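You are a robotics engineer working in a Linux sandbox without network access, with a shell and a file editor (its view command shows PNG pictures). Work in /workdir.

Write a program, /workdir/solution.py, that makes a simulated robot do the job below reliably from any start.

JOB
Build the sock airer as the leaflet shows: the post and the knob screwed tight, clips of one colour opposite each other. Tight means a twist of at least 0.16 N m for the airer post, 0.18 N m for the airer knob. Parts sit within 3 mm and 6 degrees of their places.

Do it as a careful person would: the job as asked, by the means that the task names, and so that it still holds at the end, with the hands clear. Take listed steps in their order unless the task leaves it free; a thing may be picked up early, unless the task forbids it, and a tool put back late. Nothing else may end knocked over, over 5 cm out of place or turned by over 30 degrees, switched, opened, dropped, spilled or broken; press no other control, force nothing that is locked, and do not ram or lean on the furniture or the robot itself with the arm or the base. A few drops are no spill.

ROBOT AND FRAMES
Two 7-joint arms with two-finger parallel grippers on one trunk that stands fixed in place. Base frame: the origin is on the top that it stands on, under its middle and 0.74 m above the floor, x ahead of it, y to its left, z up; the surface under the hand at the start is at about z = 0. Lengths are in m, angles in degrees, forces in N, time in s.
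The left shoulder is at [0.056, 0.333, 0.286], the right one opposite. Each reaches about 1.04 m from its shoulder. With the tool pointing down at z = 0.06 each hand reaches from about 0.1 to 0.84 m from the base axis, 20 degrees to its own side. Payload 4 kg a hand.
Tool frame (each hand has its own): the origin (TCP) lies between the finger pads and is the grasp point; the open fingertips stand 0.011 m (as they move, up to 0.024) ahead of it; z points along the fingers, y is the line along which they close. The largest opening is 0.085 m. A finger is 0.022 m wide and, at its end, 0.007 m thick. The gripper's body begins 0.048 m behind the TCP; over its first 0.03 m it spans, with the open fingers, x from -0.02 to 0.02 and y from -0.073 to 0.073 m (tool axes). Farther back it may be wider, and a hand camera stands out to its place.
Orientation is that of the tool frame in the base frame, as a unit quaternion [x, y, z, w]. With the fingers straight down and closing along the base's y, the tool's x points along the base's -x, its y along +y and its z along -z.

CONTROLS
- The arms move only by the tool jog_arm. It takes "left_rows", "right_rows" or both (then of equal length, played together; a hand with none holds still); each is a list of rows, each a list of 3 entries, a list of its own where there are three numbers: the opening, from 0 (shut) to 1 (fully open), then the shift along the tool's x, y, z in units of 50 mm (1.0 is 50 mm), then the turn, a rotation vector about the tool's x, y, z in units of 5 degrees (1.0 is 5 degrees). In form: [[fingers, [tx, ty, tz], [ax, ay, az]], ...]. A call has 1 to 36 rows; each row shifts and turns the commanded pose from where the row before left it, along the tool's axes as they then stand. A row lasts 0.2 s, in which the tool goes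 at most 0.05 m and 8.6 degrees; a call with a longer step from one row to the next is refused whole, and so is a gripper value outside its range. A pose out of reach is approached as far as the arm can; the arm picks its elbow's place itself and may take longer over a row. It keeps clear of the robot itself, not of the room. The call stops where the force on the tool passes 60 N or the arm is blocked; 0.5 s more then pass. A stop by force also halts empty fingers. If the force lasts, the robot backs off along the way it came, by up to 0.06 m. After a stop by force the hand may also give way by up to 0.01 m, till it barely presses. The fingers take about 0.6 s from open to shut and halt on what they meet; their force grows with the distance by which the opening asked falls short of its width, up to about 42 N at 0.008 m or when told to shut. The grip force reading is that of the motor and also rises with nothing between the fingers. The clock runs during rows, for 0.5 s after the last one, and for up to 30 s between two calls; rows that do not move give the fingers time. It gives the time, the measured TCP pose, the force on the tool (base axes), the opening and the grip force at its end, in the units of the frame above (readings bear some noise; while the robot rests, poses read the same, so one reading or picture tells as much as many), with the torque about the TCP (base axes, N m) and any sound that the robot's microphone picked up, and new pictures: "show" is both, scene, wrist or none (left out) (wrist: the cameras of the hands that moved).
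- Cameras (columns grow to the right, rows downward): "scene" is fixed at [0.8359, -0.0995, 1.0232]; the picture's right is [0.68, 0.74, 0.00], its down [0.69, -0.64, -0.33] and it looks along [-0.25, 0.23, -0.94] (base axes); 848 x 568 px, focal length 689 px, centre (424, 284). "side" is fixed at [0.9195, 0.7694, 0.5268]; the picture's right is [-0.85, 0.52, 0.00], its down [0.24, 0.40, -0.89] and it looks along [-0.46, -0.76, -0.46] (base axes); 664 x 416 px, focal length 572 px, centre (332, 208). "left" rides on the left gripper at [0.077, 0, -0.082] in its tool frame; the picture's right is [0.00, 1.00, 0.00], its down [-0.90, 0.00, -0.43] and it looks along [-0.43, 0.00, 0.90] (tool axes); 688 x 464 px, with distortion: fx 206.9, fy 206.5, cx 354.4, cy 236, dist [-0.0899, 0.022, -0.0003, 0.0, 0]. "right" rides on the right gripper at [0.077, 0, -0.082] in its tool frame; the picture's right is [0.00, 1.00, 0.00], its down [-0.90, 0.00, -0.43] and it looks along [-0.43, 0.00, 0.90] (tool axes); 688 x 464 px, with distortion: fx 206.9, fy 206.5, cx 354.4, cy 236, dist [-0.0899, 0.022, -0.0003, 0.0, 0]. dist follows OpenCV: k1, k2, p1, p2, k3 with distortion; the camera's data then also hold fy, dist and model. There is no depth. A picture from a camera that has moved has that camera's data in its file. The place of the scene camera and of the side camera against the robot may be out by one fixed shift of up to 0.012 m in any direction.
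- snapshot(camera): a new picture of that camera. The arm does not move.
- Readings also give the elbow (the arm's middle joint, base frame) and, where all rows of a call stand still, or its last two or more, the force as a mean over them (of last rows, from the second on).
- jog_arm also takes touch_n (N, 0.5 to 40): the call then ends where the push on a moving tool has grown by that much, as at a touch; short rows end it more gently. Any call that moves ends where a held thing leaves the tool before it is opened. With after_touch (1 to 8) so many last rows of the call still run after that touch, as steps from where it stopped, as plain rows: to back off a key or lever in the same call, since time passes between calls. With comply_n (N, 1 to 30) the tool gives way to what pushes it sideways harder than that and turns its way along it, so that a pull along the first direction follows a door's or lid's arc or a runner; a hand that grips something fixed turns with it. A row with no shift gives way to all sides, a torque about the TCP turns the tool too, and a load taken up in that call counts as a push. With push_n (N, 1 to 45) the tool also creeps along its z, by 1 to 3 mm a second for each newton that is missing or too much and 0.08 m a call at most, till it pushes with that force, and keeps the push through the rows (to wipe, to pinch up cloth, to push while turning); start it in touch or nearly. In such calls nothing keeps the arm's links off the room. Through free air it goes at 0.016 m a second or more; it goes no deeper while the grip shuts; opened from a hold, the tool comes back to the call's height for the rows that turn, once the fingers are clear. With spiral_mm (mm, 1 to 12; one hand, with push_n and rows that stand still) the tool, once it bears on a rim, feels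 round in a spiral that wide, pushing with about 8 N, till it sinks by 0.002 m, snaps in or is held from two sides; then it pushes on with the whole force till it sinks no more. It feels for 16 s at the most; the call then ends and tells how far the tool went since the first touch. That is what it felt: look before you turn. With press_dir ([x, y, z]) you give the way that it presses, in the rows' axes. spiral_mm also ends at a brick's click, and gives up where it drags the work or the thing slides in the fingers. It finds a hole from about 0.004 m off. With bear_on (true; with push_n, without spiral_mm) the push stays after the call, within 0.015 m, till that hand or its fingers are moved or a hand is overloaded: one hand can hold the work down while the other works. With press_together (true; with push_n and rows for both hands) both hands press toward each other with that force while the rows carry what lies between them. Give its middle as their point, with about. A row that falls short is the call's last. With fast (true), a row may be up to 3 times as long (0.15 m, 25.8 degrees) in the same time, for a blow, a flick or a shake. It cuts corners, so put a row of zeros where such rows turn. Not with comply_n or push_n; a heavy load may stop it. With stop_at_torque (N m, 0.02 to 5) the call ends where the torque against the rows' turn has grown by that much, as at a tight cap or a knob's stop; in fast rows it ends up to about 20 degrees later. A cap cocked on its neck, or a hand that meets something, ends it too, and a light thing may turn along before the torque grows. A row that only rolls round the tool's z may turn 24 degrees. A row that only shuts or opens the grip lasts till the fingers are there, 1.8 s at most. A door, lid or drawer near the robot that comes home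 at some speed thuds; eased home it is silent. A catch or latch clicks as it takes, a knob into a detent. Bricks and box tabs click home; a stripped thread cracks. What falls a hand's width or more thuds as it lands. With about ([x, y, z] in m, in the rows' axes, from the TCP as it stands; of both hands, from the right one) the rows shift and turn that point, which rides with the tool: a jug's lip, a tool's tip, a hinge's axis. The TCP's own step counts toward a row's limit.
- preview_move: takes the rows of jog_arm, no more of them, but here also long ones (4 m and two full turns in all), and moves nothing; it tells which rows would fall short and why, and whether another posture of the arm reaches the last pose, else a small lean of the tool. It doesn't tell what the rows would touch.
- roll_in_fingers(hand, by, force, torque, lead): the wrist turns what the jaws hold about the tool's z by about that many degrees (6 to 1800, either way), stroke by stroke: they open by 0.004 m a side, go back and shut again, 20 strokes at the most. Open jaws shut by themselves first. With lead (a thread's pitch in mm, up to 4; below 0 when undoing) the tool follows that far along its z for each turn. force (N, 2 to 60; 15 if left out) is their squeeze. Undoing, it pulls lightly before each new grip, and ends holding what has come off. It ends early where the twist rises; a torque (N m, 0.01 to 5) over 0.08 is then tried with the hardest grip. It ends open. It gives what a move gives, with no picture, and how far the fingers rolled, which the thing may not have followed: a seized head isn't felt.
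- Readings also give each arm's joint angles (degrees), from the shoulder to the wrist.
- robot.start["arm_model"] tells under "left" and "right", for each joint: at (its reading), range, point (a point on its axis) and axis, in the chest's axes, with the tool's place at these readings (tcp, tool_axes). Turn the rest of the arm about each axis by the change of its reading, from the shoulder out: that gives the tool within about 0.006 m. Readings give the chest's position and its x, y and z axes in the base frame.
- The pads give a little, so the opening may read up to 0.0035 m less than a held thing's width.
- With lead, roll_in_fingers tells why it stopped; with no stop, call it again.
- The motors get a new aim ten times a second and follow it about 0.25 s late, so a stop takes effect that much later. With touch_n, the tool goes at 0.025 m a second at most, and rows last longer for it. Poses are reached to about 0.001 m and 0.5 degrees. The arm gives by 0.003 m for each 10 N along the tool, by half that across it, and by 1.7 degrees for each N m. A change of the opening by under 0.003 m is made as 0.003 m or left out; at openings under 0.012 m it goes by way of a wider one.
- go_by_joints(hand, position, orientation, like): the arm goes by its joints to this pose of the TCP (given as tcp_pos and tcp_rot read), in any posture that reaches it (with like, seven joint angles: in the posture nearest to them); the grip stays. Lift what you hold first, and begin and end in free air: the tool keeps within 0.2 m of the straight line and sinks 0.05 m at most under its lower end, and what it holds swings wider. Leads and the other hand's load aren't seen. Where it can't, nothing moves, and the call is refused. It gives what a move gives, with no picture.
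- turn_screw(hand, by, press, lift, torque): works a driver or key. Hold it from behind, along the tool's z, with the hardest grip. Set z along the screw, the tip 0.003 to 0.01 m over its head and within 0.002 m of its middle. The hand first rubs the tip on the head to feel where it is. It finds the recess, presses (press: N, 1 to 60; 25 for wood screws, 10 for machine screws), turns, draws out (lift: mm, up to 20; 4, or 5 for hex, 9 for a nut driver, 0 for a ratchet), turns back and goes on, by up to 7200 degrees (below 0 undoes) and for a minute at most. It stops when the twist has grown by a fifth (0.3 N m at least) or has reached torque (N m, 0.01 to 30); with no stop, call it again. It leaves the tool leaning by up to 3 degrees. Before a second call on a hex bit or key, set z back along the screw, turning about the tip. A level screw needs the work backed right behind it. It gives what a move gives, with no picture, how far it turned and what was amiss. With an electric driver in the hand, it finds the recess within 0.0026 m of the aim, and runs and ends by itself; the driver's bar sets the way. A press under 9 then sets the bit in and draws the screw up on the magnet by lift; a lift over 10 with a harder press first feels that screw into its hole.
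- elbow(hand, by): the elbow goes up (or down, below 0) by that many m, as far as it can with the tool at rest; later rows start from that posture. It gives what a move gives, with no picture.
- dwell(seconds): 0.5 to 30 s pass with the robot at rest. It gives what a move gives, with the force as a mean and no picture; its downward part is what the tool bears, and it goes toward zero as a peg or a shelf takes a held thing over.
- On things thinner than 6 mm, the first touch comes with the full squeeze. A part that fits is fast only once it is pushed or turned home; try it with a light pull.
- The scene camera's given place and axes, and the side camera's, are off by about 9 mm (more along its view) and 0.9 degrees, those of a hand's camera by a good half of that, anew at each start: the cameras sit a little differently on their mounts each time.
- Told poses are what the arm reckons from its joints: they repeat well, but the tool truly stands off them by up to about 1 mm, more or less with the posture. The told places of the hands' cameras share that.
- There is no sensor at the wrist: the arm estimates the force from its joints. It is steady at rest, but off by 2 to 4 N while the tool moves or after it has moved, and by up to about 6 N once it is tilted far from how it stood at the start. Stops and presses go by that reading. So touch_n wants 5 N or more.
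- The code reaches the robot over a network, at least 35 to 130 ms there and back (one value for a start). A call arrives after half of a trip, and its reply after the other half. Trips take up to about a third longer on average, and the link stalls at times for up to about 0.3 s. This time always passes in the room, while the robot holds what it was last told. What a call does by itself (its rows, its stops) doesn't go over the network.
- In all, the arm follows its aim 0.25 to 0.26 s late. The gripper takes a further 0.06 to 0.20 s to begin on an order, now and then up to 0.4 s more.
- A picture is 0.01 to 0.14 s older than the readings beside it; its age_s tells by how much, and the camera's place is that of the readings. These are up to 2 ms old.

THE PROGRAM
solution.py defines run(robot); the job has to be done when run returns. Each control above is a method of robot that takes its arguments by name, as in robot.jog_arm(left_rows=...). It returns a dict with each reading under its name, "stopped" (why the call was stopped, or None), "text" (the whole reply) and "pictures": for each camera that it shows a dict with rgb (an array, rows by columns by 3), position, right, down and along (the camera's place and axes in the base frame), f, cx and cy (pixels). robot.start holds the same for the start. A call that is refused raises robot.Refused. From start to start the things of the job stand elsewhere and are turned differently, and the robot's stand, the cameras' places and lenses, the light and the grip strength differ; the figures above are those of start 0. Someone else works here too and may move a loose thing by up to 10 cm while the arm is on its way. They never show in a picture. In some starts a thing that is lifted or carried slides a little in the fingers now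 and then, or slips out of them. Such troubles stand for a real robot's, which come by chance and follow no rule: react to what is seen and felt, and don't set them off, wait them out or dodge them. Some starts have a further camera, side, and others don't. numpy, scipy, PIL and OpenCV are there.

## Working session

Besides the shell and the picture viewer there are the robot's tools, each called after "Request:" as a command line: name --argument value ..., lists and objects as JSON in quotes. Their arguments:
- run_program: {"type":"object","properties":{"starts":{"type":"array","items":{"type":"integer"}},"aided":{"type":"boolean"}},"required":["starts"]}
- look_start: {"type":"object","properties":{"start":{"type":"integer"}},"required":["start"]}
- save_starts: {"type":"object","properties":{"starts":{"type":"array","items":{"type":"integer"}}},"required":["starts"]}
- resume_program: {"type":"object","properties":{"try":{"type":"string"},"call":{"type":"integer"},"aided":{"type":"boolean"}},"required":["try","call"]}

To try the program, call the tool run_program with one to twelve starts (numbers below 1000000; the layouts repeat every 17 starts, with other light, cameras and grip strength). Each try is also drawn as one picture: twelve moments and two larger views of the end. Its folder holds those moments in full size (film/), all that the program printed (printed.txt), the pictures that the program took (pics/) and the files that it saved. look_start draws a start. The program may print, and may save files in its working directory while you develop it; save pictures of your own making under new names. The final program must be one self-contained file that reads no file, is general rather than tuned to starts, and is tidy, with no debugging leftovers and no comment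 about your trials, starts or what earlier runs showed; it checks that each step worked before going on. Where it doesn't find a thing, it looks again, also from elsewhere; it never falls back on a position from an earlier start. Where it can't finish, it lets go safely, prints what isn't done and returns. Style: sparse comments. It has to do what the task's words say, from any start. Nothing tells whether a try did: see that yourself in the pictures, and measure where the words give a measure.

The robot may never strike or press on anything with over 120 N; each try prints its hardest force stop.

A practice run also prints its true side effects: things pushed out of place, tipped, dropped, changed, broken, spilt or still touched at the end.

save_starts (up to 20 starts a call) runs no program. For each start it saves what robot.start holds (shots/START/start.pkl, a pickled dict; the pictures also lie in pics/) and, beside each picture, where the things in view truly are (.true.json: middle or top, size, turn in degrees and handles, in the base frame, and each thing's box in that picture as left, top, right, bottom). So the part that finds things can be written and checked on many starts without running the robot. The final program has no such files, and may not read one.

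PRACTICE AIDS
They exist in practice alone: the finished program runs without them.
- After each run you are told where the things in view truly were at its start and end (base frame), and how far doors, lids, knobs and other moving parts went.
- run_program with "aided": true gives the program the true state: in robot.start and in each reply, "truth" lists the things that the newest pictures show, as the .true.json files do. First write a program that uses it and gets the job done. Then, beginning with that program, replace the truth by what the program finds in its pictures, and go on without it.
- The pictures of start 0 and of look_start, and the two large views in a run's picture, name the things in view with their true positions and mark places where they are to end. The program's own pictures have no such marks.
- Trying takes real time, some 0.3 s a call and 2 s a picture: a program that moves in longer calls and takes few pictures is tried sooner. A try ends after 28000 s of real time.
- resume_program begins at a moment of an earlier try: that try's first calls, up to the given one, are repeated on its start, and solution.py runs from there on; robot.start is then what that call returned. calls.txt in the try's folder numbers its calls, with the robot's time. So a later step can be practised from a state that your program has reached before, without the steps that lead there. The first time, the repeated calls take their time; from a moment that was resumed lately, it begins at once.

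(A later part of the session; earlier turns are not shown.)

```bash
cd /workdir; ls; ls runs | tail -20; grep -E 'EXP|FAIL|TROUBLE|NOTE twist' runs/049_start*/log.txt | cut -c1-260 | head -150
```

```text
__pycache__
build.py
cal0.py
cal1.py
cols.pkl
dev.py
devlib.py
drop.sh
dv.py
ed.py
fix0_left.npy
fix0_right.npy
frozen
index.pkl
kin.py
lay.py
lg.sh
m0_right.npy
mont.py
pics
runs
shots
sim1.py
solution.py
solution_038.py
solution_047.py
src
src_v1
src_v2
src_v3
src_v4
src_v5
src_v6
src_v7
src_v8
src_v9
start0
stat1.py
stub.sh
sv.py
t_22.py
t_askew.py
t_askew2.py
t_bal.py
t_c3.py
t_cal.py
t_cal2.py
t_cal3.py
t_cal4.py
t_cal5.py
t_cal6.py
t_cap.py
t_clip.py
t_clip2.py
t_cols.py
t_cols2.py
t_cross.py
t_crowd.py
t_depth.py
t_foot.py
t_index.py
t_knob.py
t_knob2.py
t_knob3.py
t_knob4.py
t_lay.py
t_load.py
t_load2.py
t_mount.py
t_mount2.py
t_pics.py
t_posterr.py
t_press.py
t_rail.py
t_reg.py
t_share.py
t_sits.py
t_sits2.py
t_skew.py
t_slide.py
t_slide2.py
t_spot.py
t_thread.py
t_tint.py
t_turn.py
tru.py
verdict.py
view
vis0.py
yaws.py
047_start304
047_start305
047_start306
047_start307
047_start308
047_start309
047_start310
047_start311
048_start105
048_start117
048_start120
048_start166
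048_start302
048_start35
049_start110
049_start117
049_start166
049_start28
049_start302
049_start7
runs/049_start110/log.txt:[105 t258 p20] NOTE twist 0.47 0.10 False
runs/049_start110/log.txt:[428 t843 p83] NOTE twist 0.78 0.21 False
runs/049_start110/log.txt:[436 t851 p85] EXP start [-0.1 -0.1 -0.1  0.2] [477.2  -4.6] foot -97 post -70 hub 93 disc 145 knob -92 [0, 0, 0, 0]
runs/049_start110/log.txt:[453 t886 p86] NOTE twist 0.14 0.14 False
runs/049_start110/log.txt:[468 t905 p87] EXP loosened [0.1 0.2 0.4 0.1] [477.1  -4.2] foot -97 post -68 hub 94 disc 146 knob -3 [0, 0, 0, 0]
runs/049_start110/log.txt:[488 t942 p90] EXP rundown [-0.1  0.1  0.2 -0.1] [477.2  -4.2] foot -97 post -68 hub 94 disc 145 knob -51 [0, 0, 0, 0]
runs/049_start110/log.txt:[503 t970 p92] NOTE twist 0.66 0.06 False
runs/049_start110/log.txt:[511 t978 p94] EXP tight [ 0.  -0.1  0.1  0. ] [477.4  -4.4] foot -97 post -70 hub 92 disc 142 knob -84 [0, 0, 0, 0]
runs/049_start110/log.txt:[528 t1014 p95] NOTE twist -0.04 0.05 False
runs/049_start110/log.txt:[543 t1033 p96] EXP loosened [-0.1  0.1  0.2 -0.1] [477.   -4.3] foot -97 post -69 hub 92 disc 144 knob 7 [0, 1, 0, 0]
runs/049_start110/log.txt:[563 t1071 p99] EXP rundown [-0.2  0.   0.2 -0.2] [477.3  -4.6] foot -97 post -69 hub 93 disc 143 knob -54 [-1, 0, 0, 0]
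runs/049_start110/log.txt:[578 t1100 p101] NOTE twist 0.73 0.26 False
runs/049_start110/log.txt:[586 t1107 p103] EXP tight [-0.1 -0.1  0.1 -0.3] [477.5  -4.5] foot -97 post -71 hub 91 disc 141 knob -85 [0, 0, 0, 0]
runs/049_start110/log.txt:[603 t1144 p104] NOTE twist 0.09 0.21 False
runs/049_start110/log.txt:[618 t1163 p105] EXP loosened [-0.3 -0.   0.1 -0.6] [477.2  -4.5] foot -97 post -70 hub 92 disc 142 knob 4 [-1, 0, 0, 0]
runs/049_start110/log.txt:[638 t1200 p108] EXP rundown [-5.1 -1.   0.1 -3.8] [477.2  -4.3] foot -97 post -71 hub 90 disc 136 knob -53 [-3, 1, -1, -5]
runs/049_start110/log.txt:[705 t1314 p116] NOTE twist 0.64 0.16 False
runs/049_start110/log.txt:[713 t1321 p118] EXP tight [ 0.2 -1.   0.1  0.3] [477.3  -4.7] foot -97 post -71 hub 90 disc 135 knob -84 [1, 0, -1, 1]
runs/049_start117/log.txt:[107 t242 p21] NOTE twist 0.28 -0.12 False
runs/049_start117/log.txt:[129 t269 p25] NOTE TROUBLE the part has left the right hand
runs/049_start117/log.txt:[454 t838 p88] NOTE twist 0.66 0.10 False
runs/049_start117/log.txt:[462 t845 p90] EXP start [-0.3 -0.3 -0.2 -0.3] [442.9 118.4] foot 51 post -72 hub 18 disc -78 knob 97 [0, 0, 0, 0]
runs/049_start117/log.txt:[479 t878 p91] NOTE twist 0.01 -0.04 False
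runs/049_start117/log.txt:[493 t895 p92] EXP loosened [ 0.  -0.1  0.  -1.1] [442.6 118.3] foot 51 post -72 hub 19 disc -77 knob 145 [-1, 0, 0, 0]
runs/049_start117/log.txt:[513 t930 p95] EXP rundown [-0.2 -0.2 -0.2 -1.3] [442.8 118.4] foot 51 post -72 hub 19 disc -77 knob 128 [-1, 0, 0, 0]
runs/049_start117/log.txt:[528 t958 p97] NOTE twist 0.62 0.13 False
runs/049_start117/log.txt:[536 t966 p99] EXP tight [-5.5 -2.7 -2.8 -4.1] [443.7 118.6] foot 51 post -73 hub 12 disc -86 knob 99 [-4, -3, -3, -5]
runs/049_start117/log.txt:[553 t1000 p100] NOTE twist 0.11 0.23 False
runs/049_start117/log.txt:[568 t1017 p101] EXP loosened [-4.3 -2.1 -2.5 -3.6] [443.7 118.4] foot 50 post -73 hub 11 disc -86 knob -172 [-4, -2, -2, -4]
runs/049_start117/log.txt:[640 t1133 p108] EXP rundown [-1.1 -0.2 -1.  -1.1] [443.6 118.3] foot 50 post -69 hub 13 disc -82 knob 109 [-1, -1, 0, -1]
runs/049_start117/log.txt:[655 t1164 p110] NOTE twist 0.51 0.23 False
runs/049_start117/log.txt:[655 t1164 p110] NOTE TROUBLE the part does not get tight
runs/049_start117/log.txt:[671 t1192 p111] NOTE twist 0.38 0.12 True
runs/049_start117/log.txt:[679 t1199 p113] EXP tight [-1.3 -0.4 -1.3 -1.1] [444.1 118.4] foot 50 post -73 hub 10 disc -87 knob 88 [-1, -2, -1, -2]
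runs/049_start117/log.txt:[696 t1235 p114] NOTE twist -0.20 -0.13 False
runs/049_start117/log.txt:[710 t1252 p115] EXP loosened [-1.  -0.3 -1.1 -2.2] [443.7 118. ] foot 50 post -72 hub 10 disc -86 knob 132 [-2, -1, 0, -1]
runs/049_start117/log.txt:[749 t1318 p119] EXP rundown [-1.1 -0.2 -1.1 -0.8] [444.1 118.3] foot 50 post -72 hub 11 disc -84 knob 122 [-1, -1, 0, -1]
runs/049_start117/log.txt:[764 t1347 p121] NOTE twist 0.68 0.05 False
runs/049_start117/log.txt:[773 t1355 p123] EXP tight [-1.3 -0.5 -1.3 -1.1] [444.3 118.4] foot 50 post -73 hub 9 disc -86 knob 98 [-1, -1, 0, -1]
runs/049_start166/log.txt:[104 t254 p20] NOTE twist -0.17 -0.10 True
runs/049_start166/log.txt:[308 t557 p64] NOTE TROUBLE a part is not where it was
runs/049_start166/log.txt:[460 t868 p91] NOTE twist 0.48 -0.12 False
runs/049_start166/log.txt:[468 t875 p93] EXP start [-0.2 -0.1 -0.2 -0.3] [528.8 -94.8] foot 162 post -71 hub -93 disc 131 knob 114 [0, 0, 0, 0]
runs/049_start166/log.txt:[485 t910 p94] NOTE twist -0.09 -0.12 False
runs/049_start166/log.txt:[500 t929 p95] EXP loosened [-0.1  0.2  0.1 -0.6] [529.  -94.4] foot 162 post -71 hub -93 disc 132 knob -156 [0, 0, 0, 0]
runs/049_start166/log.txt:[520 t964 p98] EXP rundown [-0.1  0.1  0.1 -0.7] [529.1 -94.3] foot 162 post -71 hub -93 disc 130 knob 143 [-1, 0, 0, 0]
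runs/049_start166/log.txt:[535 t995 p100] NOTE twist 0.51 -0.16 False
runs/049_start166/log.txt:[543 t1002 p102] EXP tight [-0.1 -0.1 -0.1 -0.9] [529.2 -94.6] foot 162 post -71 hub -94 disc 129 knob 113 [0, 0, 0, 0]
runs/049_start166/log.txt:[560 t1036 p103] NOTE twist -0.09 -0.13 False
runs/049_start166/log.txt:[574 t1054 p104] EXP loosened [ 0.2  0.3  0.1 -0.5] [529.  -94.4] foot 162 post -71 hub -94 disc 130 knob -157 [-1, 0, 0, 0]
runs/049_start166/log.txt:[594 t1090 p107] EXP rundown [ 0.1  0.2  0.1 -0.7] [529.2 -94.4] foot 162 post -71 hub -94 disc 128 knob 143 [-1, 0, 0, 0]
runs/049_start166/log.txt:[609 t1118 p109] NOTE twist 0.53 -0.15 False
runs/049_start166/log.txt:[617 t1126 p111] EXP tight [ 0.1 -0.1 -0.  -0.9] [529.3 -94.4] foot 162 post -72 hub -95 disc 128 knob 114 [0, 0, 0, 1]
runs/049_start166/log.txt:[634 t1160 p112] NOTE twist -0.10 -0.06 False
runs/049_start166/log.txt:[648 t1178 p113] EXP loosened [-0.2  0.2  0.2 -0.8] [529.  -94.2] foot 162 post -71 hub -95 disc 128 knob -156 [0, 1, 1, 0]
runs/049_start166/log.txt:[668 t1214 p116] EXP rundown [-0.1  0.2  0.1 -0.8] [529.1 -94.3] foot 162 post -70 hub -94 disc 127 knob 144 [-1, 0, 0, 0]
runs/049_start166/log.txt:[683 t1241 p118] NOTE twist 0.46 -0.12 False
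runs/049_start166/log.txt:[691 t1249 p120] EXP tight [ 0.  -0.1  0.  -1. ] [529.2 -94.4] foot 162 post -72 hub -96 disc 125 knob 114 [-1, 0, 0, 0]
runs/049_start28/log.txt:[104 t246 p20] NOTE twist 0.08 -0.11 False
runs/049_start28/log.txt:[108 t253 p20] NOTE twist -0.32 -0.22 True
runs/049_start28/log.txt:[420 t810 p80] NOTE twist 0.37 -0.17 False
runs/049_start28/log.txt:[428 t817 p82] EXP start [-0.3 -0.6 -0.5 -0.2] [509.3 -30.6] foot -13 post -62 hub 5 disc 131 knob 101 [0, 0, 0, 0]
runs/049_start28/log.txt:[445 t852 p83] NOTE twist -0.29 -0.34 False
runs/049_start28/log.txt:[461 t872 p84] EXP loosened [-0.1 -0.3 -0.3 -1.4] [509.7 -30.4] foot -13 post -61 hub 6 disc 133 knob -171 [-2, 0, 0, 0]
runs/049_start28/log.txt:[493 t927 p88] EXP rundown [-0.1 -0.3 -0.1 -1.6] [509.8 -30.4] foot -13 post -61 hub 6 disc 132 knob 135 [-1, 0, 0, 0]
runs/049_start28/log.txt:[508 t956 p90] NOTE twist 0.41 -0.39 False
runs/049_start28/log.txt:[516 t963 p92] EXP tight [-0.2 -0.5 -0.4 -1.8] [509.5 -30.5] foot -13 post -62 hub 5 disc 130 knob 102 [-2, 0, -1, 0]
runs/049_start28/log.txt:[533 t997 p93] NOTE twist -0.30 -0.08 False
runs/049_start28/log.txt:[547 t1015 p94] EXP loosened [-2.3 -4.6 -1.7 -2.3] [509.6 -30.5] foot -14 post -62 hub 4 disc 130 knob -170 [-2, -1, -4, -2]
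runs/049_start28/log.txt:[612 t1116 p101] EXP rundown [ 0.2  1.9 -0.7 -1.9] [509.6 -30.2] foot -13 post -62 hub 4 disc 130 knob 135 [-2, 0, 2, 1]
runs/049_start28/log.txt:[627 t1146 p103] NOTE twist 0.28 -0.14 True
runs/049_start28/log.txt:[635 t1153 p105] EXP tight [ 0.   1.6 -1.  -2.2] [509.4 -30.2] foot -14 post -63 hub 4 disc 129 knob 101 [-2, -1, 1, 0]
runs/049_start28/log.txt:[652 t1188 p106] NOTE twist -0.18 -0.37 False
runs/049_start28/log.txt:[667 t1206 p107] EXP loosened [ 0.1 -2.4 -1.8 -0.7] [510.2 -30. ] foot -16 post -65 hub 2 disc 128 knob -170 [-1, -2, -3, 0]
runs/049_start28/log.txt:[710 t1276 p112] EXP rundown [-0.7  0.8 -2.5 -1.1] [510.  -30.4] foot -16 post -63 hub 4 disc 129 knob 129 [-2, -3, 0, -1]
runs/049_start28/log.txt:[725 t1306 p114] NOTE twist 0.22 -0.25 False
runs/049_start28/log.txt:[733 t1313 p116] EXP tight [-0.8  0.6 -2.5 -1.3] [510.  -30.5] foot -16 post -65 hub 1 disc 126 knob 98 [-1, -2, 1, 0]
runs/049_start302/log.txt:[109 t273 p21] NOTE twist 0.19 0.23 True
runs/049_start302/log.txt:[314 t575 p65] NOTE TROUBLE an arm is nowhere to be seen
runs/049_start302/log.txt:[335 t602 p71] NOTE TROUBLE an arm is nowhere to be seen
runs/049_start302/log.txt:[486 t912 p98] NOTE twist 0.84 0.18 False
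runs/049_start302/log.txt:[494 t920 p100] EXP start [-0.3 -0.3 -0.3 -0.3] [526.9 -95.6] foot 159 post -74 hub -89 disc 134 knob 107 [-1, -1, 0, 0]
runs/049_start302/log.txt:[511 t954 p101] NOTE twist 0.08 0.24 False
runs/049_start302/log.txt:[525 t972 p102] EXP loosened [-0.   0.  -0.2 -0.6] [526.6 -95.5] foot 159 post -73 hub -89 disc 137 knob -165 [0, 0, 0, 0]
runs/049_start302/log.txt:[545 t1007 p105] EXP rundown [-0.3 -0.1 -0.1 -0.8] [526.8 -95.3] foot 159 post -73 hub -89 disc 134 knob 142 [-1, 0, 0, 0]
runs/049_start302/log.txt:[560 t1036 p107] NOTE twist 0.77 0.02 False
runs/049_start302/log.txt:[568 t1043 p109] EXP tight [-0.3 -0.3 -0.1 -1. ] [526.9 -95.2] foot 159 post -74 hub -90 disc 133 knob 110 [0, 0, 0, 0]
runs/049_start302/log.txt:[585 t1078 p110] NOTE twist 0.11 0.24 False
runs/049_start302/log.txt:[599 t1096 p111] EXP loosened [ 0.4  0.3 -0.1 -3.5] [527.5 -95.3] foot 159 post -70 hub -87 disc 138 knob -165 [-4, 0, 0, 0]
runs/049_start302/log.txt:[631 t1149 p115] EXP rundown [ 0.4  0.4  0.1 -0.2] [527.7 -95.6] foot 159 post -68 hub -86 disc 138 knob 142 [0, 0, 1, 1]
runs/049_start302/log.txt:[646 t1180 p117] NOTE twist 0.65 0.03 True
runs/049_start302/log.txt:[654 t1187 p119] EXP tight [ 0.5  0.2 -0.  -0.3] [527.3 -95.7] foot 158 post -76 hub -93 disc 130 knob 110 [0, 0, 0, 0]
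runs/049_start302/log.txt:[671 t1222 p120] NOTE twist 0.11 0.16 False
runs/049_start302/log.txt:[685 t1240 p121] EXP loosened [ 1.   1.   0.4 -1.4] [527.4 -95.9] foot 158 post -72 hub -92 disc 133 knob -160 [-1, 0, 1, 1]
runs/049_start302/log.txt:[717 t1293 p125] EXP rundown [ 0.7  0.5 -0.3  0.2] [527.6 -95.8] foot 158 post -72 hub -92 disc 129 knob 144 [0, 0, 0, 1]
runs/049_start302/log.txt:[732 t1322 p127] NOTE twist 0.65 0.24 True
runs/049_start302/log.txt:[740 t1330 p129] EXP tight [ 0.8  0.2 -0.5 -0.1] [527.7 -95.9] foot 157 post -76 hub -96 disc 125 knob 111 [0, -1, 0, 0]
runs/049_start7/log.txt:[96 t233 p19] NOTE twist 0.22 -0.06 False
runs/049_start7/log.txt:[100 t239 p19] NOTE twist -0.15 -0.05 True
runs/049_start7/log.txt:[423 t832 p82] NOTE twist 0.44 -0.06 False
runs/049_start7/log.txt:[432 t841 p84] EXP start [-0.6 -0.2 -0.1 -0.1] [488.7  14.8] foot 64 post 135 hub 102 disc 138 knob -114 [0, 0, 0, 0]
runs/049_start7/log.txt:[449 t877 p85] NOTE twist -0.19 -0.18 False
runs/049_start7/log.txt:[463 t895 p86] EXP loosened [-0.5 -0.2  0.  -2.4] [489.   14.6] foot 63 post 136 hub 103 disc 139 knob -74 [-2, 0, 0, 0]
runs/049_start7/log.txt:[501 t965 p90] EXP rundown [-1.3 -0.8 -0.2 -0.4] [489.2  14.7] foot 63 post 135 hub 102 disc 137 knob -74 [0, 0, -1, -1]
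runs/049_start7/log.txt:[516 t997 p92] NOTE twist 0.24 0.12 False
runs/049_start7/log.txt:[516 t997 p92] NOTE TROUBLE the part does not get tight
runs/049_start7/log.txt:[532 t1028 p93] NOTE twist 0.37 -0.03 False
runs/049_start7/log.txt:[541 t1037 p95] EXP tight [-1.5 -1.  -0.5 -0.6] [488.9  14.7] foot 63 post 135 hub 102 disc 137 knob -122 [-1, -1, -1, -1]
runs/049_start7/log.txt:[558 t1073 p96] NOTE twist -0.33 0.05 False
runs/049_start7/log.txt:[572 t1092 p97] EXP loosened [-1.3 -0.8 -0.3 -3.1] [488.8  14.5] foot 63 post 136 hub 103 disc 138 knob -119 [-3, 0, -1, -1]
runs/049_start7/log.txt:[621 t1176 p102] EXP rundown [-1.5 -0.7 -0.3 -2.4] [489.1  14.8] foot 63 post 139 hub 106 disc 141 knob -116 [-3, -1, -1, -2]
runs/049_start7/log.txt:[636 t1200 p104] NOTE twist 0.21 -0.11 True
runs/049_start7/log.txt:[644 t1207 p106] EXP tight [-1.4 -0.8 -0.4 -2.5] [489.2  14.6] foot 63 post 135 hub 102 disc 136 knob -121 [-3, -1, -1, -2]
runs/049_start7/log.txt:[661 t1244 p107] NOTE twist -0.32 -0.11 False
runs/049_start7/log.txt:[677 t1265 p108] EXP loosened [-1.4 -0.8 -0.2 -5.1] [489.   14.4] foot 63 post 136 hub 103 disc 138 knob -118 [-5, 0, -1, -1]
runs/049_start7/log.txt:[726 t1351 p113] EXP rundown [-1.3 -0.6 -0.3 -3.9] [489.2  14.8] foot 63 post 140 hub 107 disc 142 knob -114 [-4, -1, -1, -2]
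runs/049_start7/log.txt:[876 t1609 p129] NOTE twist 0.19 -0.18 True
runs/049_start7/log.txt:[884 t1617 p131] EXP tight [-1.4 -0.7 -0.3 -4. ] [488.8  16.8] foot 60 post 132 hub 99 disc 134 knob -124 [-4, -1, -1, -1]
```

```bash
cd /workdir; wc -l src/*.py
```

```text
  395 src/a_core.py
   39 src/b_parts.py
  221 src/c_hand.py
  160 src/d_find.py
  617 src/e_job.py
 1432 total
```

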